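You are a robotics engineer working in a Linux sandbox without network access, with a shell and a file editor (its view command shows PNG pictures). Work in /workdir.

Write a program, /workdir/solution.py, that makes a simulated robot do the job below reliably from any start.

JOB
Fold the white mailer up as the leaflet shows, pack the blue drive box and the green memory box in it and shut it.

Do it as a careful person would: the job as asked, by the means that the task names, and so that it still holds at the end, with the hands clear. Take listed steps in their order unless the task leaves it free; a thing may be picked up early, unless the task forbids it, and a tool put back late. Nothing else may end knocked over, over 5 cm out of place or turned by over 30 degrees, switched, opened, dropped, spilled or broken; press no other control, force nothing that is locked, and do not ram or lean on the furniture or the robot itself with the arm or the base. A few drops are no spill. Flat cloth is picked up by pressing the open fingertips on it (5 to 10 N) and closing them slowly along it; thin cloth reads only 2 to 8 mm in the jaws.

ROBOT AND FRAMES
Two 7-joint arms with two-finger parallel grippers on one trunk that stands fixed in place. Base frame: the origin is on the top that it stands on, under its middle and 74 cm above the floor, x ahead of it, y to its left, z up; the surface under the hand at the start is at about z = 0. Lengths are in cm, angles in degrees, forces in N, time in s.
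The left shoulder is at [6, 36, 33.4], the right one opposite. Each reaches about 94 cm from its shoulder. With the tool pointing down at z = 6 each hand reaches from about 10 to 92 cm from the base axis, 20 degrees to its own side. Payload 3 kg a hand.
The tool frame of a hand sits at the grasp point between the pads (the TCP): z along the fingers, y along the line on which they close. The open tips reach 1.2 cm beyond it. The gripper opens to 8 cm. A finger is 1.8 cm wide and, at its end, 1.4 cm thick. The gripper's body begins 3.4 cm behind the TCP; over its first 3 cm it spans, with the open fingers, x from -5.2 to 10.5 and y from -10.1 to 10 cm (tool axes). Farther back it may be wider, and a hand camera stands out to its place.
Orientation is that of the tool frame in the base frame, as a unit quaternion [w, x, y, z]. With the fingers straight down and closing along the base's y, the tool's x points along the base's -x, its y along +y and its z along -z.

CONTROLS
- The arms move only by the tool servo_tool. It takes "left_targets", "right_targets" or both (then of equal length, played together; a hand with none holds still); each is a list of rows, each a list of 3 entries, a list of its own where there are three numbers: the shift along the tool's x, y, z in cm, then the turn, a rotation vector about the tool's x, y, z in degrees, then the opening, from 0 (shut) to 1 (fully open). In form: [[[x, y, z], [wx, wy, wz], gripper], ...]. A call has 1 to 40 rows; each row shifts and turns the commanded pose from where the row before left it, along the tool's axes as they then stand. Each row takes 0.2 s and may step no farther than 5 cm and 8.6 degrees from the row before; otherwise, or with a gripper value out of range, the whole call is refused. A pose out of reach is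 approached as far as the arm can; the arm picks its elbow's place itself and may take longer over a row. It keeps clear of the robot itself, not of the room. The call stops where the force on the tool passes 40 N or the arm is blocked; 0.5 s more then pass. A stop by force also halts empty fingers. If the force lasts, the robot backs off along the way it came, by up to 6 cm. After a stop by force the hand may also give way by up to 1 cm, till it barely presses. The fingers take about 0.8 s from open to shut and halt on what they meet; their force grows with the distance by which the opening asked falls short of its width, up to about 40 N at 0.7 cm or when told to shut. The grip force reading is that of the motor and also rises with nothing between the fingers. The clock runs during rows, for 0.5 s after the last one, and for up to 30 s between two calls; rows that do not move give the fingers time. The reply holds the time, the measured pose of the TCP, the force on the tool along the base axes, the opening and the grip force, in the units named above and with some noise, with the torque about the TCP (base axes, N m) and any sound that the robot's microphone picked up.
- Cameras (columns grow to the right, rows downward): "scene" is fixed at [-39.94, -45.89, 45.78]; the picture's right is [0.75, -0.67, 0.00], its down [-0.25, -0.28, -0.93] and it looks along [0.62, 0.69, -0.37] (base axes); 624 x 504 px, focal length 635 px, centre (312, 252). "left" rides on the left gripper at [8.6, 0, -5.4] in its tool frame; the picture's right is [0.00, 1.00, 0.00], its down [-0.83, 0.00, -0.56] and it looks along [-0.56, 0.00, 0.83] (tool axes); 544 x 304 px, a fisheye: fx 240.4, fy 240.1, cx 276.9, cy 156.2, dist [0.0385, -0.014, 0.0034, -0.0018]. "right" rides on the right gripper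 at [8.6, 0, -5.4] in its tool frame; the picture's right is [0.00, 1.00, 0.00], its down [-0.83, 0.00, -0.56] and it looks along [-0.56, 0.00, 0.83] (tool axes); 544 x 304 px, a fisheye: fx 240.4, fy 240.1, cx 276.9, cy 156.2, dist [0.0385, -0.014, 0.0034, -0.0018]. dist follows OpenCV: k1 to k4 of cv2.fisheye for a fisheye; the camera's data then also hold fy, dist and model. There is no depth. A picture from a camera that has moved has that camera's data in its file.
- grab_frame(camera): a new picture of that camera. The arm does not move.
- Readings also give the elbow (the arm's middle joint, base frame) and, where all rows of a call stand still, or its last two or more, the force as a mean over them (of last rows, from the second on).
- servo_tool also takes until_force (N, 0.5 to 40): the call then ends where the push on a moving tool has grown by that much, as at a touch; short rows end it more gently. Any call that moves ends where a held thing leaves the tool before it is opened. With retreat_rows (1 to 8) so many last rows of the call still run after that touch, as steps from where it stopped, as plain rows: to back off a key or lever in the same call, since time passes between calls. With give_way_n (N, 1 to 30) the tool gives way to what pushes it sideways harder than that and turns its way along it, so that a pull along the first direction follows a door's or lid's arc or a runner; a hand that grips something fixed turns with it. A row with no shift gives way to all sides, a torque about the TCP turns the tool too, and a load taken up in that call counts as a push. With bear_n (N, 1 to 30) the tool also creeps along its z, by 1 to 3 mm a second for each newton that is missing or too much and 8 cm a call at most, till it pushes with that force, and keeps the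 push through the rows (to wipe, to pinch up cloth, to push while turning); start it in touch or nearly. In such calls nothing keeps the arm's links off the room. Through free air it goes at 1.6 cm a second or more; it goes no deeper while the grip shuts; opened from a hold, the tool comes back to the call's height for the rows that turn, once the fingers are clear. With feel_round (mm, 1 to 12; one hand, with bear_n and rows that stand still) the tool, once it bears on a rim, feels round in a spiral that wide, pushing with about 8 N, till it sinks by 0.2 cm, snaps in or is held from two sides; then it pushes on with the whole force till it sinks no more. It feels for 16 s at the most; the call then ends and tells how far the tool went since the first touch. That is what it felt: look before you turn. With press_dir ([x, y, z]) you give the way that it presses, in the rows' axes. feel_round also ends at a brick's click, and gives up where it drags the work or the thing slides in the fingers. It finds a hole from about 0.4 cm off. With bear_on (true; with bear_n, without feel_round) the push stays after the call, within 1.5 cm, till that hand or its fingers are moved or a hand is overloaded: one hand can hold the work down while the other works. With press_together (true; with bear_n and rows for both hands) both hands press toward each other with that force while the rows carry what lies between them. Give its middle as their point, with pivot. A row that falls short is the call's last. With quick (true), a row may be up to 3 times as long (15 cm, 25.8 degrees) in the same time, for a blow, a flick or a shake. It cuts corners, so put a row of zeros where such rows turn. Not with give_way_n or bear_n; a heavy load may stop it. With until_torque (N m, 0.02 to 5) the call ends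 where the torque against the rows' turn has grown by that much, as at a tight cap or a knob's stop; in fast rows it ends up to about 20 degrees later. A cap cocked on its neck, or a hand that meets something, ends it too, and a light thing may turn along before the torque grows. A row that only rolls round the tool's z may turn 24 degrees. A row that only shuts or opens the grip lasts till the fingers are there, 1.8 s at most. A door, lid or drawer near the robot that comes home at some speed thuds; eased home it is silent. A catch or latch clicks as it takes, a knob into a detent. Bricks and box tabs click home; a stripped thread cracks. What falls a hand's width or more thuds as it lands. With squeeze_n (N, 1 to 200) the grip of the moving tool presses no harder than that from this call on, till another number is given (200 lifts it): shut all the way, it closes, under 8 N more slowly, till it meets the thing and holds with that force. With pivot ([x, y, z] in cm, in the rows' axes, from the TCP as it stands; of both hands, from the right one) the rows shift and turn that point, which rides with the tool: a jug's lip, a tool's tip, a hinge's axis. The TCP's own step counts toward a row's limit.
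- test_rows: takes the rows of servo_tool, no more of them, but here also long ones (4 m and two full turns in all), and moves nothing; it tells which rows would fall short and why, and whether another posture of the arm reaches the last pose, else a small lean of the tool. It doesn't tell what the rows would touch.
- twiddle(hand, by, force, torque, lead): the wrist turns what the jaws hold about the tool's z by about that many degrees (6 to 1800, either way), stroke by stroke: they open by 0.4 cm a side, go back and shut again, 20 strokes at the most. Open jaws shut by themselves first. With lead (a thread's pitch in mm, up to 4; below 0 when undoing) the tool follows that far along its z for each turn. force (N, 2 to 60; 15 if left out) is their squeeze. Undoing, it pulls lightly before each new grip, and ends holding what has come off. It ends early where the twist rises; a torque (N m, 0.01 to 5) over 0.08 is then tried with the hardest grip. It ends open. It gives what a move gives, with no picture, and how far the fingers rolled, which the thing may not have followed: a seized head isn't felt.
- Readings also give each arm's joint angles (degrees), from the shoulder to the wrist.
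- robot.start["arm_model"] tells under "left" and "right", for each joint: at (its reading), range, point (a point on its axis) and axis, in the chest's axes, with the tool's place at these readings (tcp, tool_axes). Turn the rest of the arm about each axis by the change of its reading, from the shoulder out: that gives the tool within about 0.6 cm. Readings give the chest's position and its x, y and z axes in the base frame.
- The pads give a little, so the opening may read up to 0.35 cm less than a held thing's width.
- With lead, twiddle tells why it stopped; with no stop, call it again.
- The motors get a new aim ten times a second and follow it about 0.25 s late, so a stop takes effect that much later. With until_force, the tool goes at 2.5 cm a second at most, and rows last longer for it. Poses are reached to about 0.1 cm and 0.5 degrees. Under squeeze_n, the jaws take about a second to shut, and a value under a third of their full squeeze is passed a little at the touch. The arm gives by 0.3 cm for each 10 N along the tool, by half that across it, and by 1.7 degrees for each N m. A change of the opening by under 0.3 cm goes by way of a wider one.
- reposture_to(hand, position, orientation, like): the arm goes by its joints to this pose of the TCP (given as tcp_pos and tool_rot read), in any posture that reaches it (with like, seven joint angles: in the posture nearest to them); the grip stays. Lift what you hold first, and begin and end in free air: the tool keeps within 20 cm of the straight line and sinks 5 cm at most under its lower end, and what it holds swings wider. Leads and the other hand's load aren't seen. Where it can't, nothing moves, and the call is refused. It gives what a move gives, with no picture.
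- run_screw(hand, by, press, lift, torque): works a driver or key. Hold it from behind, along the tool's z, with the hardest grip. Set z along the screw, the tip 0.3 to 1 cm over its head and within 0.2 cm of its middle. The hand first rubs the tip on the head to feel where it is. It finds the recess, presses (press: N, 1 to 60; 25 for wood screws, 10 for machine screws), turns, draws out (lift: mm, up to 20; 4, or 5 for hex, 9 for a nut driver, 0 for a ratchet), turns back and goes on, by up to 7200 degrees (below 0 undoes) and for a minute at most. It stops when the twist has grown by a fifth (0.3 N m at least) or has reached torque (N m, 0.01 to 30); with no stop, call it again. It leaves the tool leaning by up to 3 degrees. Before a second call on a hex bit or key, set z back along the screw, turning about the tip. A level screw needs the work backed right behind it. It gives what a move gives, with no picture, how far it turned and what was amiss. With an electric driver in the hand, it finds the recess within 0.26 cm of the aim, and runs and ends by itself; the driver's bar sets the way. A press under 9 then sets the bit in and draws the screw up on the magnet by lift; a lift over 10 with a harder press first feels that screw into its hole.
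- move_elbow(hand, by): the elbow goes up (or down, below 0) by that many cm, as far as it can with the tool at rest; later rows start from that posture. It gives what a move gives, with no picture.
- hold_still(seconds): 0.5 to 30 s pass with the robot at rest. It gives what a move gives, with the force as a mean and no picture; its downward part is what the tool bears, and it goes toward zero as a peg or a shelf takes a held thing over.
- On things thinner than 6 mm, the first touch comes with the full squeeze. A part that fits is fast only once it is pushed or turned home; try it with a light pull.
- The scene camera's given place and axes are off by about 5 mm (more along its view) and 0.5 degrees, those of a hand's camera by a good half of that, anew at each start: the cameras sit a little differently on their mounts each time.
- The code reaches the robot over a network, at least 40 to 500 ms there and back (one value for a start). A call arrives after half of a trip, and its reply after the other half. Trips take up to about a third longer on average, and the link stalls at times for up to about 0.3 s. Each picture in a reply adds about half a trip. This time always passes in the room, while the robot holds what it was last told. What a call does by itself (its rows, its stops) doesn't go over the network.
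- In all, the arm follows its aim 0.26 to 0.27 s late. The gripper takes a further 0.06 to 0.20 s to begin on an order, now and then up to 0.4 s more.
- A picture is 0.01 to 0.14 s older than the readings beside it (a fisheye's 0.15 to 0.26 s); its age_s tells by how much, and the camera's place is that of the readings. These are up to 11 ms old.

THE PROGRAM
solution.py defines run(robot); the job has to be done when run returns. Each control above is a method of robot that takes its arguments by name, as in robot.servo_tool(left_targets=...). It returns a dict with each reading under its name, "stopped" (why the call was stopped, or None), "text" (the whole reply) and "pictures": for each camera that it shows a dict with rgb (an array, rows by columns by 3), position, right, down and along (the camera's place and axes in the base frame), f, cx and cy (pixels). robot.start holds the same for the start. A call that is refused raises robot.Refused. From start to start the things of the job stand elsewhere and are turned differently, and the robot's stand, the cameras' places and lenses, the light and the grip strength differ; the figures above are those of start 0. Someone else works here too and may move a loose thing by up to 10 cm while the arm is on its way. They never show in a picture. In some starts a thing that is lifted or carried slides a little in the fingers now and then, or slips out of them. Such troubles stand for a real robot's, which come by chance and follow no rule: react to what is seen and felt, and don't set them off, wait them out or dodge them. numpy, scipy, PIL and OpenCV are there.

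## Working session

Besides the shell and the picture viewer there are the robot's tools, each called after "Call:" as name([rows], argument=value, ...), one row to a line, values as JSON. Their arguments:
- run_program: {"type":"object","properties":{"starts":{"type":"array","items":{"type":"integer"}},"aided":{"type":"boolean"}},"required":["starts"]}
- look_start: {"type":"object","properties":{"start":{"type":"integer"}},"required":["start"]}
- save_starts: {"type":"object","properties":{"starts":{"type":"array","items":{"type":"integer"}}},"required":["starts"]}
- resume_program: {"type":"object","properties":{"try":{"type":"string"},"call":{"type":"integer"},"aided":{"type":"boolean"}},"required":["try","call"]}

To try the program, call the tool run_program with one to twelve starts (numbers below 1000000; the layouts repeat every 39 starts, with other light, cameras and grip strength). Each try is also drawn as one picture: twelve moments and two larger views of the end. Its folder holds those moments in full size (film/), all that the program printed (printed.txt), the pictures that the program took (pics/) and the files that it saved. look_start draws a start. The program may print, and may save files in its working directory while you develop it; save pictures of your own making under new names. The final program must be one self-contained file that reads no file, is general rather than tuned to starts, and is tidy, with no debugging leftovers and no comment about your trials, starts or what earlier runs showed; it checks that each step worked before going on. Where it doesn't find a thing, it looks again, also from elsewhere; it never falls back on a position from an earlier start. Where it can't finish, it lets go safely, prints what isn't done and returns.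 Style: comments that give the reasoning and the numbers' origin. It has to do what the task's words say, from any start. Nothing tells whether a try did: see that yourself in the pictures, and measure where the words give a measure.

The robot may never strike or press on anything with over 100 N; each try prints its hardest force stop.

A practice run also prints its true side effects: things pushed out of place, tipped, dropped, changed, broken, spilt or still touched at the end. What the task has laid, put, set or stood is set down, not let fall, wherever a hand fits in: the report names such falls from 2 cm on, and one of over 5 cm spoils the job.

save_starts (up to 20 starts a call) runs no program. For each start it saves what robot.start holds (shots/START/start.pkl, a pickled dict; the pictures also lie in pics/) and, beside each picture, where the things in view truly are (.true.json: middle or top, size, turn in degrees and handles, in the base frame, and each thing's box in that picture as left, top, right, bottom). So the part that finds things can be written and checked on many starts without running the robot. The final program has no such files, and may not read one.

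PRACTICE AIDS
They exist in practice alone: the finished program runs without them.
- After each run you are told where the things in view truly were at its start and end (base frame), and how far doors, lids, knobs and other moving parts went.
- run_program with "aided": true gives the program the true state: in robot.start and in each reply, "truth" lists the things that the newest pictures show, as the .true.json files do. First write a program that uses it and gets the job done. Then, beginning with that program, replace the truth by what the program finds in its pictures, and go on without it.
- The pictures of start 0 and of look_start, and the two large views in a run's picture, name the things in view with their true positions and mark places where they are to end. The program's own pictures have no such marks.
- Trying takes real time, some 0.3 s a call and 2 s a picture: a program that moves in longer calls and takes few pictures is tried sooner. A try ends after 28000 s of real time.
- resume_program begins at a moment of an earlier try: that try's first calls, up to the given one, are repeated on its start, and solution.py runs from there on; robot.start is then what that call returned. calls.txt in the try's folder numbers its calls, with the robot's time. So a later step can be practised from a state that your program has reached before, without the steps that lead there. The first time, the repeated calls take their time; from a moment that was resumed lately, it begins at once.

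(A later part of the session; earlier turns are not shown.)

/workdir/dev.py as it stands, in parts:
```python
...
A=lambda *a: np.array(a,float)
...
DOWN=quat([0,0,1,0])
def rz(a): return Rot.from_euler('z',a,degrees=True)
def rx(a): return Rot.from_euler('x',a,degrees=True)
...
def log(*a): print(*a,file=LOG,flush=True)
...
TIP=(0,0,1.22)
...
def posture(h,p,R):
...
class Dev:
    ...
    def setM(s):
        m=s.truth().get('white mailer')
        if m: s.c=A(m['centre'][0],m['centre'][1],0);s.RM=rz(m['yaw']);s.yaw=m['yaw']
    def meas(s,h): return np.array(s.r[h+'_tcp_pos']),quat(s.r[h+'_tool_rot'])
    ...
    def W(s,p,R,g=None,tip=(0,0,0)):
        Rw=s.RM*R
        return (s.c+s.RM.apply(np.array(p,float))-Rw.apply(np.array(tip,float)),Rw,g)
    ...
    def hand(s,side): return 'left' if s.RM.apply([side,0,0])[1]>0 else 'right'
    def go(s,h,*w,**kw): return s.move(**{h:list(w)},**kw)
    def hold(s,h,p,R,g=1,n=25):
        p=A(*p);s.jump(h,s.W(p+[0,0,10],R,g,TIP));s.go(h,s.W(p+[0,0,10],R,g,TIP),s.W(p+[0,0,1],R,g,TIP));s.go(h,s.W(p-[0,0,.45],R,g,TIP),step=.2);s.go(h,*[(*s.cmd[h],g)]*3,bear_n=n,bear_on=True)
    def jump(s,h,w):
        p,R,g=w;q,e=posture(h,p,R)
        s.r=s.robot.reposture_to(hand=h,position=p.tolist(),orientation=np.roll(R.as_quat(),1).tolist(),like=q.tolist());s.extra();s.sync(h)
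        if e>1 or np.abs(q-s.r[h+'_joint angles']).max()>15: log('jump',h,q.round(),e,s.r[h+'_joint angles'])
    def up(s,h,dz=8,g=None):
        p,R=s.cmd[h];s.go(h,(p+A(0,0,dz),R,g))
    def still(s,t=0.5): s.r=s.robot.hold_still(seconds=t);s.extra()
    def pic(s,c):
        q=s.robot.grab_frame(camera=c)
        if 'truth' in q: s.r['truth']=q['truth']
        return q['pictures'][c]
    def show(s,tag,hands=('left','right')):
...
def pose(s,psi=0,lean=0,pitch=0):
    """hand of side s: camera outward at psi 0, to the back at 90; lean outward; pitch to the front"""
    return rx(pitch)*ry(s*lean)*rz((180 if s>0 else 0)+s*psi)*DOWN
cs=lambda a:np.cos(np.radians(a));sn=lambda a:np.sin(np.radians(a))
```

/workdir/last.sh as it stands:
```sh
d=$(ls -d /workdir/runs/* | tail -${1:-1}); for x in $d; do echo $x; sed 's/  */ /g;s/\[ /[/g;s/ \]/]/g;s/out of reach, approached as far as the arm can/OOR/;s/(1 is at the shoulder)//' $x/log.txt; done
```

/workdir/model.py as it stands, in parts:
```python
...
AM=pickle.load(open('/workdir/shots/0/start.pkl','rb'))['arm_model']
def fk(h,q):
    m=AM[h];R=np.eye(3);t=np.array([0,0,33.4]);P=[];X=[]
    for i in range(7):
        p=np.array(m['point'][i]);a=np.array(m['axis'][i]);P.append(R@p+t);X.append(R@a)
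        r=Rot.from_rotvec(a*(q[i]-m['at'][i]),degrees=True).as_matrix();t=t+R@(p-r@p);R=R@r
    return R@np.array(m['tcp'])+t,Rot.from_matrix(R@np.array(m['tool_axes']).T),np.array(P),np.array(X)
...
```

```bash
cd /workdir; sh last.sh
```

```text
/workdir/runs/038_start10
jump left [37. -5. -12. 174. -10. 13. -144.] 0.13468686648071326 [50.4, -5.1, -28.0, 173.9, -15.4, 13.2, -140.2]
8 low l:[23.2 -0. 1.8] F[-0.9 -1.1 0.2] w0.0 |M[0. 0. 0.2] 0 0 
9 push l:[22.3 0. 1.3] F[19.6 -0.3 10.6] w0.0 |M[0. 0. 0.2] 0 0 
10 lift l:[20.4 0.1 5.] F[20.6 -1.4 14.6] w0.0 |M[-0.3 0. 0.2] 0 0 ri=40 rt=2
 >> left hand OOR: row 18 (row 18: the arm would meet the other arm; short by 0.3 cm and 0.0 degrees)
11 5 l:[6.4 0.1 8.8] F[-0.4 -0.9 -0.9] w0.0 |M[-0.3 0. 0.2] 0 0 ri=34
12 6,9,7.3 g0.0 l:[7.6 -0. 8.4] F[0.2 -0. 0.7] w2.99 |M[-0.3 0. 0.2] 0 0 ri=34
13 5.6,11.5,7 g0.0 l:[8.6 -0. 8.2] F[-0.3 0.2 0.1] w5.92 |M[-0.3 0. 0.2] 0 0 ri=34
14 5.5,11,6.2 g0.1 l:[8.2 -0. 7.4] F[-1. 0.3 0.6] w5.5 |M[-0.3 0. 0.2] 0 0 ri=34
15 5.5,10,5.5 g0.2 l:[7.7 0. 6.7] F[-0.5 -0.5 -0.6] w4.49 |M[-0.3 0. 0.2] 0 0 ri=34
16 5.5,9.1,5 g0.0 l:[7.4 -0. 6.2] F[0.6 0.6 0.7] w3.58 |M[-0.3 0. 0.2] 0 0 ri=34
17 5.5,9,4 g0.1 l:[7.3 0. 5.2] F[0.2 0.4 -1.] w3.5 |M[-0.3 0. 0.2] 0 0 ri=34
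18 5.5,9,3 g0.0 l:[7.3 0. 4.2] F[-0.4 -0.7 -0.7] w3.5 |M[-0.3 0. 0.2] 0 0 ri=34
19 6.5,9,2.6 g0.0 l:[7.7 -0.1 3.9] F[-0.3 -0.1 0.5] w2.48 |M[-0.3 0. 0.2] 0 0 ri=34
20 7.3,9,2.6 g0.1 l:[8.1 0.1 3.6] F[-0.4 -0.2 0.3] w1.68 |M[-0.3 0. 0.2] 0 0 ri=34
21 7.8,9,2.6 g0.0 l:[8.4 -0.1 3.8] F[0.9 0.5 0.7] w1.21 |M[-0.3 0. 0.2] 0 0 ri=34
22 8.1,8.9,2.6 g0.0 l:[8.6 0. 3.9] F[0.1 0.1 -0.6] w0.78 |M[-0.3 0. 0.2] 0 0 ri=34
23 8.5,8.5,2.6 g34.8 l:[8.5 -0.1 3.8] F[0.5 -0.8 0.1] w0.02 |M[-0.3 0. 0.2] 0 0 ri=34
24 7.9,9.1,2.2 g0.1 l:[8.5 -0.1 3.5] F[-0. -0.5 0.1] w1.17 |M[-0.3 0. 0.2] 0 0 ri=34
25 7.9,9.1,1.8 g0.1 l:[8.5 0.1 3.] F[-0. -0.6 -0.1] w1.17 |M[-0.3 0. 0.2] 0 0 ri=34
26 7.9,9.1,1.4 g0.1 l:[8.5 0.1 2.7] F[0.4 -0.1 0.] w1.17 |M[-0.3 0. 0.2] 0 0 ri=34
27 open l:[8.5 -0.1 3.8] F[0.4 0.1 -0.3] w7.97 |M[-0.3 0. 0.2] 0 0 ri=34
```

```bash
cd /workdir; cat > solution.py <<'E'
import sys; sys.path.insert(0,'/workdir')
from dev import *
def run(robot):
    d=Dev(robot);W=d.W;w=d.hand(1);h=d.hand(-1);d.g[h]=0
    def G(a,g,dz=0): return W(A(-6.5,-5.4,.15-dz)+rx(90-a).apply([0,0,3.3]),pose(-1,0,8,90-a),g,TIP)
    for dz in(0,.3,.6,.9,1.15):
        d.go(h,G(80,0),G(90,0));d.go(h,G(90,0,dz),G(90,0,dz),G(90,0,dz),step=.15);d.show(f'press {dz}',h)
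        d.go(h,G(90,0),G(90,.8),G(90,.8),G(90,.8));d.show('open',h)
        d.go(h,G(80,.8),G(80,0))
E
```

```text
(no output)
```

Call:
resume_program(try="031_start10", call=58, aided=true)

```text
start 10: the program ran to its end; ended at 148 s after 20 calls; force stops 0; side effects: mailer front is still touched; picture: runs/039_start10/film.png
truly, at the start (base frame, cm): white mailer middle [21.1, -2.2, 0.2], turned 90.0 degrees; blue drive box middle [30.6, -29.8, 0.8], turned -65.0 degrees; white mailer inside top [20.7, -2.2, 0.3], turned 90.0 degrees; green memory box middle [29.6, 29.7, 0.8], turned 146.0 degrees
truly, at the end (base frame, cm): white mailer middle [32.6, -2.4, 0.2], turned 89.0 degrees; white mailer inside top [32.2, -2.4, 0.3], turned 89.0 degrees; green memory box middle [29.6, 29.7, 0.8], turned 146.0 degrees; white mailer left front ear middle [38.3, -13.4, 2.9], turned to -0.0 degrees (shut 90.0, open 0.0); white mailer front wall middle [38.5, -2.5, 3.0], turned to 79.9 degrees (shut 90.0, open 0.0); white mailer left outer wall middle [32.4, -14.2, 0.2], turned to 0.2 degrees (shut 90.0, open 0.0); white mailer right inner wall middle [32.9, 15.7, 1.3], turned to 23.1 degrees (shut 90.0, open 0.0); white mailer left wall top middle [32.3, -17.5, 0.2], turned to -0.0 degrees (shut 90.0, open 0.0); white mailer right wall top middle [32.8, 12.7, 0.2], turned to 0.4 degrees (shut 90.0, open 0.0); white mailer left inner wall middle [32.3, -20.7, 0.2], turned to -0.0 degrees (shut 90.0, open 0.0); white mailer right front ear middle [36.3, 5.8, 3.3], turned to 95.8 degrees (shut 90.0, open 0.0); white mailer right outer wall middle [32.8, 9.4, 0.2], turned to 0.0 degrees (shut 90.0, open 0.0); white mailer left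 back ear middle [24.2, -13.1, 0.2], turned to 1.1 degrees (shut 90.0, open 0.0); white mailer back wall middle [24.2, -2.3, 0.2], turned to -0.1 degrees (shut 90.0, open 0.0); white mailer right back ear middle [24.5, 8.6, 0.2], turned to 0.1 degrees (shut 90.0, open 0.0); white mailer left lid wing middle [15.8, -12.0, 0.2], turned to 0.9 degrees (shut 90.0, open 0.0)
truly, parts that move: white mailer left front ear turns from 90 (shut) to 0 (open) degrees: -0 at the start, -0 to -0 on the way, -0 at the end; white mailer front wall turns from 90 (shut) to 0 (open) degrees: 69.6 at the start, 69.6 to 89.7 on the way, 79.9 at the end; white mailer right inner wall turns from 90 (shut) to 0 (open) degrees: 23.2 at the start, 23.1 to 23.2 on the way, 23.1 at the end; white mailer left outer wall turns from 90 (shut) to 0 (open) degrees: 0.6 at the start, 0.2 to 0.6 on the way, 0.2 at the end; white mailer left wall top turns from 90 (shut) to 0 (open) degrees: -0 at the start, -0 to -0 on the way, -0 at the end; white mailer right wall top turns from 90 (shut) to 0 (open) degrees: 0.4 at the start, 0.4 to 0.4 on the way, 0.4 at the end; white mailer left inner wall turns from 90 (shut) to 0 (open) degrees: -0 at the start, -0 to -0 on the way, -0 at the end; white mailer right outer wall turns from 90 (shut) to 0 (open) degrees: 0 at the start, 0 to 0.1 on the way, 0 at the end
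```

```bash
cd /workdir; sh last.sh
```

```text
/workdir/runs/039_start10
1 press 0 r:[-6.6 -5.4 4.7] F[-0. 0.7 -0.4] w0.25 |M[0. 0. 0.2] 0 0 F=90 rfe=96 ri=23
2 open r:[-6.7 -5.4 4.5] F[0.3 0.3 0.4] w6.36 |M[-0. 0.1 0.2] 0 0 F=70 rfe=96 ri=23
5 press 0.3 r:[-6.8 -5.5 4.9] F[-1.2 3. 12.7] w0.27 |M[-0.1 -0. 0.2] 0 0 F=90 rfe=96 ri=23
6 open r:[-6.8 -5.5 4.7] F[-0.8 -0.7 0.] w6.46 |M[-0.1 -0. 0.2] 0 0 F=70 rfe=96 ri=23
9 press 0.6 r:[-6.7 -5.4 4.8] F[-4.2 2.4 21.] w0.27 |M[-0.1 0.1 0.2] 0 0 F=89 rfe=96 ri=23
10 open r:[-6.6 -5.3 4.6] F[1.1 -0.9 0.6] w6.39 |M[-0.2 0.2 0.2] 0 0 F=70 rfe=96 ri=23
13 press 0.9 r:[-6.7 -5.6 4.8] F[-5.4 5.6 32.8] w0.27 |M[-0.2 -0. 0.2] 0 0 F=89 rfe=96 ri=23
14 open r:[-6.7 -5.3 4.8] F[-0.7 -0.2 0.5] w6.38 |M[-0.2 0.1 0.2] 0 0 F=70 rfe=96 ri=23
17 press 1.15 r:[-6.6 -5.7 4.6] F[-3.7 7.5 37.2] w0.26 |M[-0.3 -0.1 0.2] 0 0 F=89 rfe=96 ri=23
18 open r:[-6.6 -5.5 4.6] F[-0.2 -0.1 0.1] w6.4 |M[-0.3 -0. 0.2] 0 0 F=70 rfe=96 ri=23
```

```bash
cd /workdir; cat > solution.py <<'E'
import sys; sys.path.insert(0,'/workdir')
from dev import *
def run(robot):
    d=Dev(robot);W=d.W;w=d.hand(1);h=d.hand(-1)
    C=pose(1,-90).inv().apply([-1.34,0,-1.22]);R=pose(1,-90,-2,1.5)
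    d.go(w,W([22,0,7],R,0,C),W([22,0,3],R,0,C));
    for x,z in((21,1.5),(18.5,2),(16,3.8),(14,5.5),(12,6.8),(9,7.5),(6,7.4)):
        d.go(w,W([x,0,z],R,0,C),step=.7);d.show(f'{x},{z}',w)
    R=pose(1,-90)
    def J(a,b,z): return W([(a+b)/2,0,z],R,(b-a)/8,TIP)
    for a,b,z in((6,9,7.3),(5.6,11.5,7),(5.5,11,6.2),(5.5,10,5.5),(5.5,9.1,5),(5.5,9,4),(5.5,9,3),(6.5,9,2.6),(7.3,9,2.6),(7.8,9,2.6),(8.1,8.9,2.6),(8.5,8.5,2.6),(7.9,9.1,2.2),(7.9,9.1,1.8),(7.9,9.1,1.4)):
        d.go(w,J(a,b,z),J(a,b,z),J(a,b,z),J(a,b,z),step=.4);d.show(f'{a},{b},{z} g{d.r[w+"_grip_force"]}',w)
    d.pic(w)
    d.go(w,J(4.5,12.5,2.6));d.show('open',w)
E
```

```text
(no output)
```

Call:
resume_program(try="038_start10", call=27, aided=true)

```text
start 10: the program ran to its end; ended at 96 s after 25 calls; force stops 1, the hardest at 43 N; side effects: mailer left side is still touched; mailer right inner is still touched; picture: runs/040_start10/film.png
truly, at the start (base frame, cm): white mailer middle [21.1, -2.2, 0.2], turned 90.0 degrees; blue drive box middle [30.6, -29.8, 0.8], turned -65.0 degrees; white mailer inside top [20.7, -2.2, 0.3], turned 90.0 degrees; green memory box middle [29.6, 29.7, 0.8], turned 146.0 degrees
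truly, at the end (base frame, cm): white mailer middle [32.5, -1.8, 0.2], turned 92.0 degrees; blue drive box middle [30.6, -30.1, 0.8], turned -65.0 degrees; white mailer inside top [32.1, -1.8, 0.3], turned 92.0 degrees; green memory box middle [29.6, 29.7, 0.8], turned 146.0 degrees; white mailer left wall top middle [33.0, -16.9, 0.2], turned to 0.7 degrees (shut 90.0, open 0.0); white mailer right outer wall middle [32.2, 8.9, 2.5], turned to 50.8 degrees (shut 90.0, open 0.0); white mailer left outer wall middle [32.9, -13.6, 0.2], turned to -0.0 degrees (shut 90.0, open 0.0); white mailer right inner wall middle [32.3, 8.3, 6.2], turned to 101.2 degrees (shut 90.0, open 0.0); white mailer right wall top middle [32.2, 10.9, 5.0], turned to 11.2 degrees (shut 90.0, open 0.0); white mailer left inner wall middle [33.0, -20.1, 0.2], turned to -0.0 degrees (shut 90.0, open 0.0); white mailer left front ear middle [41.0, -12.4, 0.2], turned to 1.2 degrees (shut 90.0, open 0.0); white mailer left back ear middle [24.6, -12.9, 0.2], turned to 1.2 degrees (shut 90.0, open 0.0); white mailer right back ear middle [24.0, 8.8, 0.2], turned to 0.0 degrees (shut 90.0, open 0.0); white mailer right front ear middle [40.4, 9.3, 0.2], turned to 0.0 degrees (shut 90.0, open 0.0); white mailer back wall middle [24.2, -2.0, 0.2], turned to -0.0 degrees (shut 90.0, open 0.0); white mailer front wall middle [40.9, -1.6, 0.2], turned to 0.1 degrees (shut 90.0, open 0.0)
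truly, parts that move: white mailer right outer wall turns from 90 (shut) to 0 (open) degrees: 0 at the start, -0.2 to 89.8 on the way, 50.8 at the end; white mailer right wall top turns from 90 (shut) to 0 (open) degrees: 0 at the start, -0.6 to 25.9 on the way, 11.2 at the end; white mailer right back ear turns from 90 (shut) to 0 (open) degrees: 0 at the start, 0 to 0 on the way, 0 at the end; white mailer right inner wall turns from 90 (shut) to 0 (open) degrees: 0 at the start, 0 to 154.7 on the way, 101.2 at the end; white mailer left inner wall turns from 90 (shut) to 0 (open) degrees: -0 at the start, -0 to -0 on the way, -0 at the end; white mailer right front ear turns from 90 (shut) to 0 (open) degrees: 0 at the start, 0 to 0 on the way, 0 at the end; white mailer back wall turns from 90 (shut) to 0 (open) degrees: 0 at the start, 0 to 0.1 on the way, -0 at the end; white mailer left wall top turns from 90 (shut) to 0 (open) degrees: -0 at the start, -0 to 1.4 on the way, 0.7 at the end
```

```bash
cd /workdir; sh last.sh
```

```text
/workdir/runs/040_start10
1 21,1.5 l:[22.1 -0.1 2.7] F[-0.1 -1.1 -0.4] w0.03 |M[0. 0. 0.2] 0 0 ri=34
 >> stopped in row 4 (left hand): the force on the tool passed its limit at 43 N (the readings are from after the stop); the commanded pose is now the measured one
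2 18.5,2 l:[20.3 -0.1 4.] F[1.3 -0.4 1.2] w0.03 |M[-0.8 0.1 0.2] 0 0 ri=41
3 16,3.8 l:[17.3 -0. 5.1] F[2.5 0.2 4.2] w0.03 |M[-1.4 0.1 0.2] 0 0 ri=66 rt=6
4 14,5.5 l:[15.4 -0.1 6.7] F[0.9 -0.1 0.] w0.03 |M[-1.4 0. 0.2] 0 0 ri=70 ro=10 rt=10
5 12,6.8 l:[13.3 0. 8.] F[1.4 -0.2 -0.3] w0.03 |M[-1.4 0.1 0.5] 0 2 lbe=2 lfe=2 lo=2 ri=86 ro=16 rt=12
6 9,7.5 l:[10.3 -0.1 8.7] F[1.3 -0.5 0.8] w0.03 |M[-1.5 0.1 0.2] 0 0 ri=88 ro=44 rt=10
7 6,7.4 l:[7.2 -0. 8.8] F[0.6 -0.3 0.8] w0.03 |M[-1.5 0.1 0.2] -1 0 ri=88 ro=67 rt=10
8 6,9,7.3 g0.0 l:[7.5 -0.1 8.4] F[0.4 0.4 1.1] w3.0 |M[-1.5 0.1 0.2] -1 0 ri=90 ro=74 rt=9
9 5.6,11.5,7 g0.0 l:[8.5 0. 8.2] F[-0.6 -0.9 0.7] w5.87 |M[-1.5 0.1 0.2] -1 0 ri=93 ro=75 rt=9
10 5.5,11,6.2 g0.0 l:[8.3 0.1 7.5] F[1.6 -0.5 1.5] w5.49 |M[-1.5 0.1 0.2] 0 0 ri=103 ro=74 rt=10
11 5.5,10,5.5 g0.1 l:[7.9 -0. 6.8] F[0.6 -0.1 2.6] w4.48 |M[-1.5 0.1 0.2] 0 0 ri=114 ro=71 rt=9
12 5.5,9.1,5 g0.3 l:[7.4 -0.1 6.3] F[0.5 -1.7 1.9] w3.6 |M[-1.5 0.1 0.2] 0 0 ri=121 ro=74 rt=9
13 5.5,9,4 g1.3 l:[7.3 0. 5.2] F[0.1 0.7 0.5] w3.57 |M[-1.5 0.1 0.2] 0 0 ri=136 ro=74 rt=8
14 5.5,9,3 g0.7 l:[7.2 0.1 4.2] F[0.2 -0.5 0.2] w3.57 |M[-1.5 0.1 0.2] 0 0 ri=144 ro=73 rt=8
15 6.5,9,2.6 g1.7 l:[7.7 -0.1 3.9] F[0.6 0.8 -0.2] w2.35 |M[-1.5 -0. 0.2] -1 0 ri=155 ro=71 rt=10
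16 7.3,9,2.6 g1.8 l:[8.2 0. 3.8] F[-0.9 -0.4 -0.6] w1.71 |M[-1.5 0.1 0.2] 0 0 ri=154 ro=70 rt=20
17 7.8,9,2.6 g1.5 l:[8.3 0.1 3.9] F[0.7 -1.2 1.7] w1.5 |M[-1.5 0.1 0.2] 0 0 ri=154 ro=69 rt=23
 >> stopped in row 3 (left hand): the held thing left the tool; the commanded pose is now the measured one
18 8.1,8.9,2.6 g5.6 l:[8.3 -0. 3.9] F[-1.3 0.8 -0.4] w0.71 |M[-0.7 0. 0.2] 0 0 ri=154 ro=84 rt=26
19 8.5,8.5,2.6 g44.5 l:[8.5 0. 3.9] F[-0.9 0.5 0.7] w0.55 |M[-0.2 0. 0.2] 0 0 ri=155 ro=90 rt=25
20 7.9,9.1,2.2 g1.8 l:[8.6 -0. 3.4] F[0.1 -0. 2.5] w1.19 |M[-0.3 0. 0.2] 0 0 ri=154 ro=82 rt=21
21 7.9,9.1,1.8 g1.8 l:[8.5 0. 3.3] F[1.5 2.5 7.] w1.2 |M[-0.4 0. 0.2] 0 0 ri=154 ro=82 rt=21
22 7.9,9.1,1.4 g2.6 l:[8.5 0. 3.2] F[4.2 2.8 18.3] w1.2 |M[-0.4 0. 0.2] 0 0 ri=154 ro=82 rt=21
23 open l:[8.4 -0. 3.7] F[-0. -0.4 0.4] w7.99 |M[-0.4 0. 0.2] 0 0 ri=101 ro=51 rt=11
```

```bash
cd /workdir
cat >> dev.py <<'E'

def corner(R,n):
    """tool-frame point of the shut fingers' tip edge that leads in direction n (mailer frame)"""
    v=R.inv().apply(A(*n));return A(.89*np.sign(v[0]),0,1.22) if abs(v[0])>abs(v[1]) else A(0,1.34*np.sign(v[1]),1.22)
def lift(d,w,R,hinge,out,r,eps,path,jump=True,hover=6.5):
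    out=A(*out,0);H=A(*hinge,0);C=corner(R,-out);P=lambda x,z:d.W(H+out*x+[0,0,z],R,0,C)
    if jump: d.jump(w,P(r+1,hover))
    d.go(w,P(r+1,hover),P(r+1,2));d.go(w,P(r+.7,.5),step=.4);d.go(w,P(r+.4,-.15),P(r-eps,-.15),step=.1);d.show('push',w)
    d.go(w,*[P(q*cs(a),q*sn(a)-.2*max(0,cs(a))+.15*(a>60)) for a,q in path],step=.6);d.show('lift',w)
    return P
E
cat > solution.py <<'E'
import sys; sys.path.insert(0,'/workdir')
from dev import *
def run(robot):
    d=Dev(robot);W=d.W
    for h in('left','right'): d.up(h,6)
    for s in(-1,1):
        w=d.hand(s);h=d.hand(-s)
        d.hold(h,(-5*s,0,.3),pose(-s,0,10,1))
        R=pose(s,0,-2,1.5)
        for y in(-7.9,7.9):
            P=lift(d,w,R,(8.5*s,y),(s,0),4.85,.45,[(15,4.4),(30,4.3),(45,4.1),(65,3.9),(90,3.8),(110,3.8),(130,3.8)])
            d.go(w,P(0,6.5),P(5,6.5));d.show('ear',w)
        if s==1:
            P=lift(d,w,R,(8.83*s,0),(s,0),12.1,.45,[(a,11.65) for a in(8,16,24,32,40,48)])
            d.go(w,P(13,7));d.show('strip',w)
        d.up(h,7);d.go(h,W([-13*s,0,7],pose(-s),0,TIP));d.pic('scene');d.setM()
    d.hold(h,(-4,12.5,.3),pose(-1,0,10,1),g=.5)
    R=pose(1,0,1.5,-2)
    P=lift(d,w,R,(3.5,-5.4),(0,-1),5.82,.6,[(15,5.25),(30,5.2),(45,5.1),(65,4.9),(86,4.8)])
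    d.go(w,P(5,6.5));d.pic('scene');d.show('front',w)
E
```

```text
(no output)
```

Call:
resume_program(try="013_start10", call=15, aided=true)

```text
start 10: the program crashed; ended at 49 s after 13 calls; force stops 0; side effects: mailer is still touched; mailer front is still touched; picture: runs/041_start10/film.png
truly, at the start (base frame, cm): white mailer middle [21.1, -2.2, 0.2], turned 90.0 degrees; blue drive box middle [30.6, -29.8, 0.8], turned -65.0 degrees; white mailer inside top [20.7, -2.2, 0.3], turned 90.0 degrees; green memory box middle [29.6, 29.7, 0.8], turned 146.0 degrees
truly, at the end (base frame, cm): white mailer middle [32.6, -1.0, 0.2], turned 93.0 degrees; blue drive box middle [30.6, -29.8, 0.8], turned -65.0 degrees; white mailer inside top [32.2, -1.0, 0.3], turned 93.0 degrees; green memory box middle [29.6, 29.7, 0.8], turned 146.0 degrees; white mailer right outer wall middle [32.0, 10.8, 0.2], turned to 0.0 degrees (shut 90.0, open 0.0); white mailer left front ear middle [41.3, -10.1, 2.3], turned to 63.5 degrees (shut 90.0, open 0.0); white mailer front wall middle [40.9, -0.6, 0.2], turned to 0.0 degrees (shut 90.0, open 0.0); white mailer back wall middle [24.2, -1.4, 0.2], turned to 0.0 degrees (shut 90.0, open 0.0); white mailer right wall top middle [31.8, 14.1, 0.2], turned to 0.0 degrees (shut 90.0, open 0.0); white mailer right front ear middle [40.2, 10.3, 0.2], turned to 1.3 degrees (shut 90.0, open 0.0); white mailer right back ear middle [23.8, 9.4, 0.2], turned to 0.0 degrees (shut 90.0, open 0.0); white mailer left wall top middle [33.3, -16.1, 0.2], turned to -0.0 degrees (shut 90.0, open 0.0); white mailer left outer wall middle [33.2, -12.8, 0.2], turned to 0.1 degrees (shut 90.0, open 0.0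); white mailer left inner wall middle [33.5, -19.3, 0.2], turned to -0.0 degrees (shut 90.0, open 0.0); white mailer right inner wall middle [31.7, 17.3, 0.2], turned to 0.0 degrees (shut 90.0, open 0.0); white mailer right lid wing middle [15.5, 8.0, 0.2], turned to 0.0 degrees (shut 90.0, open 0.0)
truly, parts that move: white mailer right outer wall turns from 90 (shut) to 0 (open) degrees: 0 at the start, 0 to 0 on the way, 0 at the end; white mailer right wall top turns from 90 (shut) to 0 (open) degrees: 0 at the start, 0 to 0 on the way, 0 at the end; white mailer right back ear turns from 90 (shut) to 0 (open) degrees: 0 at the start, 0 to 0 on the way, 0 at the end; white mailer right inner wall turns from 90 (shut) to 0 (open) degrees: 0 at the start, 0 to 0 on the way, 0 at the end; white mailer left inner wall turns from 90 (shut) to 0 (open) degrees: -0 at the start, -0 to -0 on the way, -0 at the end; white mailer right front ear turns from 90 (shut) to 0 (open) degrees: 0 at the start, 0 to 1.3 on the way, 1.3 at the end; white mailer back wall turns from 90 (shut) to 0 (open) degrees: 0 at the start, 0 to 0 on the way, 0 at the end; white mailer left wall top turns from 90 (shut) to 0 (open) degrees: -0 at the start, -0 to -0 on the way, -0 at the end
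Traceback (most recent call last):
  File "solution.py", line 11, in run
    P=lift(d,w,R,(8.5*s,y),(s,0),4.85,.45,[(15,4.4),(30,4.3),(45,4.1),(65,3.9),(90,3.8),(110,3.8),(130,3.8)])
  File "/workdir/dev.py", line 107, in lift
    if jump: d.jump(w,P(r+1,hover))
             ~~~~~~^^^^^^^^^^^^^^^^
  File "/workdir/dev.py", line 78, in jump
    s.r=s.robot.reposture_to(hand=h,position=p.tolist(),orientation=np.roll(R.as_quat(),1).tolist(),like=q.tolist());s.extra();s.sync(h)
        ~~~~~~~~~~~~~~~~~~~~^^^^^^^^^^^^^^^^^^^^^^^^^^^^^^^^^^^^^^^^^^^^^^^^^^^^^^^^^^^^^^^^^^^^^^^^^^^^^^^^^^^^^^^^
Refused: it found no way there; nothing moved
```

```bash
cd /workdir; sh last.sh
```

```text
/workdir/runs/041_start10
9 push r:[-14.3 -8. 1.3] F[-10.5 -0.2 5.2] w0.01 |M[0. 0. 0.2] 0 0 
10 lift r:[-7. -8.1 4.4] F[0.4 -0.9 1.2] w0.01 |M[0.1 -0.1 0.2] 1 0 lfe=128
11 ear r:[-14.4 -7.9 7.6] F[-0.1 0.3 0.2] w0.01 |M[0.1 -0.1 0.2] 1 0 lfe=64
```

```bash
cd /workdir; cat arms.py; python3 arms.py 4,9,11; python3 - <<'E'
import os; os.chdir('/tmp')
import sys; sys.path.insert(0,'/workdir')
from dev import *
print(AM['right']['range'],AM['right']['at']);print(np.array(AM['right']['point']),np.array(AM['right']['axis']),AM['right']['tcp'],AM['right']['tool_axes'])
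R=rz(92)*pose(-1,0,-2,1.5)
for z in(1.3,4,7.7):
  q,e=posture('right',A(25.1,-16.6,z),R);print(q.round(),e,fk('right',q)[2][[3,4]].round(1))
E
```

```text
from view import *
np.set_printoptions(precision=0,suppress=True)
SS=states()
for i in eval('['+sys.argv[1]+']'):
    S=SS[i];setstate(S);print(i,dist(GE['left'],GE['right']))
    for h in('left','right'):
        t,Q,P,X=fk(h,S[h][3]);print('  ',h,np.array(S[h][3]),'wrist',P[4],'fl',t-Q.apply([0,0,20.7]))
4 (25.47, 'l_wrist', 'r_black')
   left [ 29.  25.  13. 153. -18.  -5. -28.] wrist [28. 15. 21.] fl [32.  7. 22.]
   right [ 18. -30.   3. 149.  -9.  64. -68.] wrist [ 33. -26.  53.] fl [ 41. -22.  53.]
9 (0.0, 'l_tip0', 'r_body')
   left [ 30.  25.  13. 153. -18.  -5. -28.] wrist [28. 15. 21.] fl [32.  7. 22.]
   right [ 26.  23.   2. 150. -14.  10. -49.] wrist [ 35. -20.  22.] fl [ 41. -14.  22.]
11 (0.0, 'l_wrist', 'r_wrist')
   left [ 30.  25.  13. 154. -18.  -5. -28.] wrist [28. 15. 21.] fl [32.  8. 22.]
   right [ 22.  10.   8. 153.  -8.  19. -54.] wrist [ 34. -20.  29.] fl [ 41. -14.  28.]
[[-164.0, 164.0], [-99.0, 99.0], [-164.0, 164.0], [6.0, 174.0], [-164.0, 164.0], [-33.0, 179.0], [-209.0, 119.0]] [41.29, 12.36, 4.65, 111.38, -1.19, 56.31, 46.49]
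[[  6.   -36.     0.  ]
 [  6.   -36.     0.  ]
 [ 11.08 -31.54  30.87]
 [ 16.68 -25.73  29.11]
 [ 41.95   0.64  14.67]
 [ 41.95   0.64  14.67]
 [ 48.     7.02   3.97]] [[ 0.    0.    1.  ]
 [-0.66  0.75  0.  ]
 [ 0.16  0.14  0.98]
 [-0.72  0.7   0.02]
 [ 0.57  0.6  -0.55]
 [-0.73  0.69  0.  ]
 [-0.    0.   -1.  ]] [48.0, 7.02, -6.03] [[-1.0, 0.0, 0.0001], [0.0, 1.0, 0.0], [-0.0001, 0.0, -1.0]]
[ 18.  19.   9. 163. -80.   4.  15.] 0.05700498389537789 [[ 22.5 -29.2  60.8]
 [ 28.1 -24.3  22.2]]
[ -3.  12.  31. 169. -63.   8.  -1.] 0.11042855619049607 [[ 19.5 -32.4  62.9]
 [ 25.8 -24.6  25. ]]
[-35.   3.  70. 174. -34.   8. -23.] 6.973779187969558 [[ 14.2 -32.2  64.8]
 [ 22.4 -23.9  27.3]]
```

```bash
cd /workdir
cat >> dev.py <<'E'
def pinchfold(d,w,R0,hinge,out,r,press=.65,S=9,lam=30,wend=1.5,tilt=1.5):
    """one finger holds the panel down, the other lifts the flap's edge"""
    out=A(*out,0);H=A(*hinge,0);ax=np.cross(out,[0,0,1])
    def P(xp,z,l,wd,cmd=None):
        R=Rot.from_rotvec(ax*l,degrees=True)*Rot.from_rotvec(out*tilt,degrees=True)*R0
        return d.W(H+out*(xp+(1.34+wd/2)*cs(l))+[0,0,z+(1.34+wd/2)*sn(l)],R,(wd if cmd is None else cmd)/8,TIP)
    xp=r+.6-9.34
    d.jump(w,P(xp,6,-2,8));d.go(w,P(xp,6,-2,8),P(xp,2,-2,8));d.go(w,P(xp,.9,-2,8),step=.4);d.go(w,P(xp,.3-press,-1.5,8),step=.12);d.show('down',w);log(d.r[w+'_wrist_torque'])
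    d.go(w,*[P(xp,.3-press,-1.5,8,5.8)]*7,squeeze_n=S);d.show('sq',w);log(d.r[w+'_wrist_torque'],d.r[w+'_grip_force'])
    wd=d.r[w+'_grip_width'];x=(d.RM.inv().apply(d.meas(w)[0]-d.c)-H)@out
    log('edge',x+wd/2);H=H+out*(x+wd/2-r);xp=r-wd-1.34
    L=lambda l:-xp*cs(l)+np.sqrt(r*r-(-xp*sn(l)+.3)**2)-1.34
    for ls in((2,6,10),(14,18,22),(26,lam)):
        d.go(w,*[P(xp,.3-press,l,L(l),L(l)-.6) for l in ls],turn=2.1);d.show(f'lean {L(ls[-1]):.2f}',w)
    for wd in(5,3.5,wend):
        d.go(w,*[P(xp,.3-press*.6,lam,v) for v in np.arange(d.g[w]*8-.1,wd-.01,-.31)]);d.show('shut',w)
    d.go(w,P(xp,1,lam,wend,6),P(xp,1,lam,wend,6),P(xp+2,6,10,wend,8),squeeze_n=200);d.show('off',w)
E
cat > solution.py <<'E'
import sys; sys.path.insert(0,'/workdir')
from dev import *
def run(robot):
    d=Dev(robot);W=d.W
    for h in('left','right'): d.up(h,6)
    d.show('start')
    w=d.hand(1)
    pinchfold(d,w,pose(1,-90),(8.5,7.7),(1,0),4.85)
    d.pic(w);d.show('end')
E
```

```text
(no output)
```

Call:
resume_program(try="013_start10", call=15, aided=true)

```text
start 10: the program ran to its end; ended at 50 s after 15 calls; force stops 1, the hardest at 40 N; side effects: none; picture: runs/042_start10/film.png
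truly, at the start (base frame, cm): white mailer middle [21.1, -2.2, 0.2], turned 90.0 degrees; blue drive box middle [30.6, -29.8, 0.8], turned -65.0 degrees; white mailer inside top [20.7, -2.2, 0.3], turned 90.0 degrees; green memory box middle [29.6, 29.7, 0.8], turned 146.0 degrees
truly, at the end (base frame, cm): white mailer middle [32.9, -2.0, 0.2], turned 92.0 degrees; blue drive box middle [30.6, -29.8, 0.8], turned -65.0 degrees; white mailer inside top [32.5, -2.0, 0.3], turned 92.0 degrees; green memory box middle [29.6, 29.7, 0.8], turned 146.0 degrees; white mailer right back ear middle [24.3, 8.5, 0.2], turned to 0.5 degrees (shut 90.0, open 0.0); white mailer right outer wall middle [32.4, 9.8, 0.2], turned to 0.2 degrees (shut 90.0, open 0.0); white mailer right lid wing middle [15.9, 7.2, 0.2], turned to 0.5 degrees (shut 90.0, open 0.0); white mailer back wall middle [24.5, -2.3, 0.2], turned to 0.0 degrees (shut 90.0, open 0.0); white mailer right wall top middle [32.3, 13.1, 0.2], turned to 0.0 degrees (shut 90.0, open 0.0); white mailer right inner wall middle [32.2, 16.3, 0.2], turned to 0.0 degrees (shut 90.0, open 0.0); white mailer lid middle [16.3, -2.6, 0.2], turned to 0.0 degrees (shut 90.0, open 0.0); white mailer right front ear middle [40.7, 9.1, 0.2], turned to 0.0 degrees (shut 90.0, open 0.0); white mailer tuck flap middle [8.5, -2.9, 0.2], turned to -0.0 degrees (shut 90.0, open 0.0); white mailer front wall middle [41.2, -1.7, 0.2], turned to 0.1 degrees (shut 90.0, open 0.0); white mailer left back ear middle [25.1, -13.2, 0.2], turned to 0.6 degrees (shut 90.0, open 0.0); white mailer left lid wing middle [16.6, -12.5, 0.2], turned to 0.1 degrees (shut 90.0, open 0.0)
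truly, parts that move: white mailer right outer wall turns from 90 (shut) to 0 (open) degrees: 0 at the start, 0 to 0.2 on the way, 0.2 at the end; white mailer right wall top turns from 90 (shut) to 0 (open) degrees: 0 at the start, 0 to 0 on the way, 0 at the end; white mailer right back ear turns from 90 (shut) to 0 (open) degrees: 0 at the start, 0 to 0.5 on the way, 0.5 at the end; white mailer right inner wall turns from 90 (shut) to 0 (open) degrees: 0 at the start, 0 to 0 on the way, 0 at the end; white mailer left inner wall turns from 90 (shut) to 0 (open) degrees: -0 at the start, -0 to -0 on the way, -0 at the end; white mailer right front ear turns from 90 (shut) to 0 (open) degrees: 0 at the start, 0 to 0 on the way, 0 at the end; white mailer back wall turns from 90 (shut) to 0 (open) degrees: 0 at the start, 0 to 0 on the way, 0 at the end; white mailer left wall top turns from 90 (shut) to 0 (open) degrees: -0 at the start, -0 to -0 on the way, -0 at the end
```

```bash
cd /workdir; sh last.sh
```

```text
/workdir/runs/042_start10
1 start l:[11.4 3. 31.9] F[0.5 0.5 -0.2] w7.96 r:[-24.8 -7.8 32.2] F[-0.4 -0.4 -0.2] w7.99 |M[0. 0. 0.2] 0 0 
5 down l:[9.9 7.7 1.4] F[3.7 3.1 17.9] w7.96 |M[0. 0. 0.2] 0 0 
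[0.14, -0.13, -0.01]
 >> stopped in row 1 (left hand): the force on the tool passed its limit at 40 N (the readings are from after the stop); the commanded pose is now the measured one
6 sq l:[9.9 7.8 1.4] F[-0.6 -0.9 0.8] w7.66 |M[-0. -0.1 0.2] 0 0 
[-0.05, 0.02, -0.01] 0.0
edge 5.267848297195796
7 lean 7.49 l:[9.5 7.6 2.1] F[-2.5 1.9 12.3] w6.88 |M[0.1 -0.2 0.2] 0 0 
8 lean 6.99 l:[8.8 7.5 3.] F[4.2 1.6 11.3] w6.33 |M[0.2 -0.2 0.2] 0 0 
9 lean 6.48 l:[8.1 7.6 3.3] F[2.3 1.6 12.3] w5.75 |M[0.2 -0.2 0.2] 0 0 
10 shut l:[7.5 7.5 3.2] F[1.8 1.4 11.3] w5.16 |M[-0.1 -0.3 0.2] 0 0 
11 shut l:[6.8 7.4 2.8] F[5.5 1.5 14.9] w3.47 |M[-0.1 -0.4 0.2] 0 0 
12 shut l:[6.1 7.5 2.3] F[5. 1.2 11.7] w1.39 |M[-0.1 -0.3 0.2] 0 0 
13 off l:[8.7 7.7 7.6] F[-0.5 0. 0.6] w7.97 |M[-0.9 -0.4 0.2] 0 0 
13 end l:[8.7 7.7 7.6] F[-0.5 0. 0.6] w7.97 r:[-24.8 -7.8 32.2] F[0.6 -0.4 -0.2] w7.99 |M[-0.9 -0.4 0.2] 0 0 
```

```bash
cd /workdir
python3 - <<'E'
s=open('dev.py').read()
s=s[:s.index('def lift(')]
s+='''def lift(d,w,R,hinge,out,r,eps,path):
    out=A(*out,0);H=A(*hinge,0);C=corner(R,-out);P=lambda x,z:d.W(H+out*x+[0,0,z],R,0,C)
    d.go(w,P(1,6.5),P(2,3),P(r+1,2));d.go(w,P(r+.7,.5),step=.4);d.go(w,P(r+.4,-.15),P(r-eps,-.15),step=.1);d.show('push',w)
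    d.go(w,*[P(q*cs(a),q*sn(a)-.2*max(0,cs(a))+.15*(a>60)) for a,q in path],step=.6);d.show('lift',w)
    return P
def ear(d,s,y,hy):
    w=d.hand(s);h=d.hand(-s);R=pose(s,0,-2,1.5)
    d.hold(h,(-5*s,hy,.3),pose(-s,0,10,1))
    d.jump(w,d.W([10.5*s,y,6.5],R,0,TIP))
    P=lift(d,w,R,(8.5*s,y),(s,0),4.85,.45,[(15,4.4),(30,4.3),(45,4.1),(65,3.9),(90,3.8),(110,3.8),(130,3.8),(145,3.8)])
    d.go(w,P(-2,4),P(0,6.5),P(1,6.5));d.show('ear',w)
def wall(d,s,k,p0,p1,p2,u=3.9,v=2.3,w=None):
    """k=1 back wall, -1 front wall"""
    w=w or d.hand(s)
    def G(th,p,g,dz=0,dx=0): return d.W([(8.5+dx)*s,k*(5.4+v*cs(th)-u*sn(th)),.15+v*sn(th)+u*cs(th)+dz],pose(s,-90,0,p),g,(0,0,.3))
    d.jump(w,G(0,p0,.6,4,.4));d.go(w,G(0,p0,.6,4,.4),G(0,p0,.6,3,.4));d.go(w,G(0,p0,.6,0,.4),step=1);d.go(w,G(0,p0,.3),G(0,p0,0),G(0,p0,0));d.show('grip',w)
    T=abs(p1-p0)
    d.go(w,*[G(T*t,p0+(p1-p0)*t,0,-.2*t) for t in(.2,.4,.6,.8,1)],turn=5.1);d.show('turned',w)
    for t in(.25,.5,.75,1):
        d.go(w,G(T+(90-T)*t,p1+(p2-p1)*t,0,-.5+.3*(t==1)),step=.3,turn=3);d.show('slip',w)
    d.go(w,G(90,p2,.4),G(90,p2,.4));d.show('open',w);d.up(w,6);d.show('up',w)
'''
open('dev.py','w').write(s)
E
sed -i 's/s.jump(h,s.W(p+\[0,0,10\],R,g,TIP));s.go(h,s.W(p+\[0,0,10\],R,g,TIP)/s.jump(h,s.W(p+[0,0,7],R,g,TIP));s.go(h,s.W(p+[0,0,7],R,g,TIP),s.W(p+[0,0,2.5],R,g,TIP)/' dev.py
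cat > solution.py <<'E'
import sys; sys.path.insert(0,'/workdir')
from dev import *
def run(robot):
    d=Dev(robot);W=d.W
    d.jump('right',W([-14,-6,8],pose(-1),0,TIP))
    for s in(-1,1):
        ear(d,s,7.9,3)
        h=d.hand(-s);d.up(h,7);d.go(h,W([-14*s,-4,7],pose(-s),0,TIP));d.pic('scene');d.setM()
    wall(d,1,1,-25,25,25)
    d.pic('scene');d.show('end')
E
```

```text
(no output)
```

Call:
resume_program(try="013_start10", call=15, aided=true)

```text
start 10: the program ran to its end; ended at 88 s after 39 calls; force stops 1, the hardest at 40 N; side effects: none; picture: runs/043_start10/film.png
truly, at the start (base frame, cm): white mailer middle [21.1, -2.2, 0.2], turned 90.0 degrees; blue drive box middle [30.6, -29.8, 0.8], turned -65.0 degrees; white mailer inside top [20.7, -2.2, 0.3], turned 90.0 degrees; green memory box middle [29.6, 29.7, 0.8], turned 146.0 degrees
truly, at the end (base frame, cm): white mailer middle [33.2, 0.3, 0.2], turned 91.0 degrees; blue drive box middle [30.6, -29.8, 0.8], turned -65.0 degrees; white mailer inside top [32.8, 0.3, 0.3], turned 91.0 degrees; green memory box middle [29.6, 29.7, 0.8], turned 146.0 degrees; white mailer right back ear middle [26.3, 9.4, 3.5], turned to 73.2 degrees (shut 90.0, open 0.0); white mailer left wall top middle [33.4, -14.8, 0.2], turned to 0.0 degrees (shut 90.0, open 0.0); white mailer left outer wall middle [33.4, -11.5, 0.2], turned to 0.0 degrees (shut 90.0, open 0.0); white mailer right outer wall middle [33.0, 12.1, 0.2], turned to -0.0 degrees (shut 90.0, open 0.0); white mailer left inner wall middle [33.4, -18.0, 0.2], turned to 0.0 degrees (shut 90.0, open 0.0); white mailer left front ear middle [41.6, -10.4, 0.2], turned to 0.0 degrees (shut 90.0, open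 0.0); white mailer right wall top middle [33.0, 15.4, 0.2], turned to 0.0 degrees (shut 90.0, open 0.0); white mailer back wall middle [25.2, 0.2, 1.6], turned to 29.2 degrees (shut 90.0, open 0.0); white mailer right inner wall middle [32.9, 18.6, 0.2], turned to 0.0 degrees (shut 90.0, open 0.0); white mailer right front ear middle [41.3, 11.3, 0.2], turned to 0.4 degrees (shut 90.0, open 0.0); white mailer left back ear middle [25.5, -10.7, 1.5], turned to 0.4 degrees (shut 90.0, open 0.0); white mailer right lid wing middle [17.9, 10.0, 5.6], turned to 0.3 degrees (shut 90.0, open 0.0)
truly, parts that move: white mailer right outer wall turns from 90 (shut) to 0 (open) degrees: 0 at the start, 0 to 0.2 on the way, -0 at the end; white mailer right wall top turns from 90 (shut) to 0 (open) degrees: 0 at the start, 0 to 0 on the way, 0 at the end; white mailer right back ear turns from 90 (shut) to 0 (open) degrees: 0 at the start, 0 to 146.7 on the way, 73.2 at the end; white mailer right inner wall turns from 90 (shut) to 0 (open) degrees: 0 at the start, 0 to 0 on the way, 0 at the end; white mailer left inner wall turns from 90 (shut) to 0 (open) degrees: -0 at the start, -0 to -0 on the way, 0 at the end; white mailer right front ear turns from 90 (shut) to 0 (open) degrees: 0 at the start, 0 to 0.4 on the way, 0.4 at the end; white mailer back wall turns from 90 (shut) to 0 (open) degrees: 0 at the start, 0 to 82 on the way, 29.2 at the end; white mailer left wall top turns from 90 (shut) to 0 (open) degrees: -0 at the start, -0 to -0 on the way, 0 at the end
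```

```bash
cd /workdir; sh last.sh
```

```text
/workdir/runs/043_start10
jump right [52. -1. -0. 170. -1. 13. -40.] 0.05541294241414363 [34.2, -0.7, 17.9, 170.6, 0.5, 12.3, -40.5]
8 push r:[-14.4 8. 1.3] F[-17.4 -1.9 7.5] w0.0 |M[-0. -0.1 0.2] 0 0 
 >> stopped in row 2 (left hand): the force on the tool passed its limit at 40 N (the readings are from after the stop); the commanded pose is now the measured one
9 lift r:[-14.2 8.1 1.4] F[-0.4 -0.9 0.1] w0.0 |M[0.2 -0.1 0.2] -1 0 
10 ear r:[-10.5 7.8 7.7] F[1. 0.4 0.1] w0.0 |M[1.6 -0.4 0.2] -2 0 
20 push l:[14.3 7.8 1.3] F[16.7 -0.8 12.8] w0.01 |M[0.1 -0.1 0.2] 0 0 
21 lift l:[6.4 7.7 3.4] F[-0.1 -0. 0.7] w0.01 |M[-0.1 -0.1 0.2] 1 0 rbe=147
22 ear l:[10.4 7.8 7.8] F[0.1 -0.1 -0.3] w0.01 |M[-0.1 -0.1 0.2] 1 0 rbe=73
jump left [53. 1. -0. 164. -90. 20. -39.] 0.024242724586009956 [33.9, 1.1, 19.3, 163.6, -90.2, 20.6, -38.4]
28 grip l:[8.6 7.7 4.4] F[-0.3 0.7 0.4] w0.25 |M[0.1 -0. 0.2] 0 0 rbe=90
29 turned l:[8.5 3.8 4.6] F[1.5 0.9 8.7] w0.25 |M[0. 0.1 0.2] 0 0 B=49 rbe=90
30 slip l:[8.5 3.2 4.2] F[3.7 4.3 23.] w0.25 |M[0. 0.1 0.2] 0 0 B=57 rbe=91
31 slip l:[8.5 2.5 3.7] F[3.5 4.7 18.2] w0.26 |M[0. 0.1 0.2] 0 0 B=66 rbe=91
32 slip l:[8.5 1.9 3.1] F[1.7 5.5 15.8] w0.28 |M[0. 0. 0.2] 0 0 B=76 rbe=90
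33 slip l:[8.5 1.5 2.7] F[1.8 5. 15.8] w0.28 |M[-0. -0.1 0.2] 0 0 B=82 rbe=90
34 open l:[8.5 1.4 2.6] F[0.6 -0. -0.5] w3.15 |M[-0. -0.4 0.2] 0 0 B=29 rbe=73
35 up l:[8.7 1.3 8.4] F[0.1 1.3 0.1] w3.15 |M[-0. -0.4 0.2] 0 0 B=29 rbe=73
35 end l:[8.7 1.3 8.4] F[0.1 1.3 0.1] w3.15 r:[-14.1 -3.7 8.] F[0.1 0.3 -0.6] w0.02 |M[-0. -0.4 0.2] 0 0 B=29 rbe=73
```

```bash
cd /workdir; cat > solution.py <<'E'
import sys; sys.path.insert(0,'/workdir')
from dev import *
def run(robot):
    d=Dev(robot);W=d.W;w='left';R=pose(1,0,-2,1.5);d.g[w]=0
    out=A(1,0,0);H=A(8.5,7.9,0);C=corner(R,-out);P=lambda a,q=3.8:d.W(H+out*q*cs(a)+[0,0,q*sn(a)+.15],R,0,C)
    for a in(120,100,85,70):
        d.go(w,P(a),step=.3);d.show(f'back {a}',w)
    d.go(w,P(100),P(120),P(145),step=.6);d.show('max',w);d.still(5)
    for a in(120,100,85,70):
        d.go(w,P(a),step=.3);d.show(f'back {a}',w)
    d.still(10);d.show('10s',w)
    d.go(w,P(100),P(120),P(145),step=.6);d.show('max',w);d.go(w,P(117,4.5),P(90,6.5));d.show('snap',w)
E
```

```text
(no output)
```

Call:
resume_program(try="043_start10", call=38, aided=true)

```text
start 10: the program ran to its end; ended at 103 s after 13 calls; force stops 1, the hardest at 40 N; side effects: mailer is still touched; mailer back is still touched; picture: runs/044_start10/film.png
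truly, at the start (base frame, cm): white mailer middle [21.1, -2.2, 0.2], turned 90.0 degrees; blue drive box middle [30.6, -29.8, 0.8], turned -65.0 degrees; white mailer inside top [20.7, -2.2, 0.3], turned 90.0 degrees; green memory box middle [29.6, 29.7, 0.8], turned 146.0 degrees
truly, at the end (base frame, cm): white mailer middle [32.8, 0.3, 0.2], turned 91.0 degrees; blue drive box middle [30.6, -29.8, 0.8], turned -65.0 degrees; white mailer inside top [32.4, 0.3, 0.3], turned 91.0 degrees; green memory box middle [29.6, 29.7, 0.8], turned 146.0 degrees; white mailer right back ear middle [24.4, 8.8, 2.5], turned to 86.1 degrees (shut 90.0, open 0.0); white mailer left outer wall middle [33.1, -11.4, 0.2], turned to 0.0 degrees (shut 90.0, open 0.0); white mailer back wall middle [24.5, 0.1, 0.2], turned to -0.0 degrees (shut 90.0, open 0.0); white mailer left back ear middle [24.9, -10.7, 0.2], turned to 0.4 degrees (shut 90.0, open 0.0); white mailer left wall top middle [33.2, -14.7, 0.2], turned to -0.0 degrees (shut 90.0, open 0.0); white mailer right outer wall middle [32.5, 12.1, 0.2], turned to 0.1 degrees (shut 90.0, open 0.0); white mailer right lid wing middle [16.0, 9.8, 0.2], turned to 0.2 degrees (shut 90.0, open 0.0); white mailer right wall top middle [32.5, 15.4, 0.2], turned to 0.0 degrees (shut 90.0, open 0.0); white mailer front wall middle [41.2, 0.6, 0.2], turned to 0.0 degrees (shut 90.0, open 0.0); white mailer left front ear middle [41.3, -10.3, 0.2], turned to 0.0 degrees (shut 90.0, open 0.0); white mailer left inner wall middle [33.3, -18.0, 0.2], turned to -0.0 degrees (shut 90.0, open 0.0); white mailer right inner wall middle [32.4, 18.7, 0.2], turned to 0.0 degrees (shut 90.0, open 0.0)
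truly, parts that move: white mailer right outer wall turns from 90 (shut) to 0 (open) degrees: 0 at the start, 0 to 0.2 on the way, 0.1 at the end; white mailer right wall top turns from 90 (shut) to 0 (open) degrees: 0 at the start, 0 to 0 on the way, 0 at the end; white mailer right back ear turns from 90 (shut) to 0 (open) degrees: 0 at the start, 0 to 148 on the way, 86.1 at the end; white mailer right inner wall turns from 90 (shut) to 0 (open) degrees: 0 at the start, 0 to 0 on the way, 0 at the end; white mailer left inner wall turns from 90 (shut) to 0 (open) degrees: -0 at the start, -0 to -0 on the way, -0 at the end; white mailer right front ear turns from 90 (shut) to 0 (open) degrees: 0 at the start, 0 to 0.4 on the way, 0.4 at the end; white mailer back wall turns from 90 (shut) to 0 (open) degrees: 0 at the start, 0 to 0 on the way, -0 at the end; white mailer left wall top turns from 90 (shut) to 0 (open) degrees: -0 at the start, -0 to -0 on the way, -0 at the end
```

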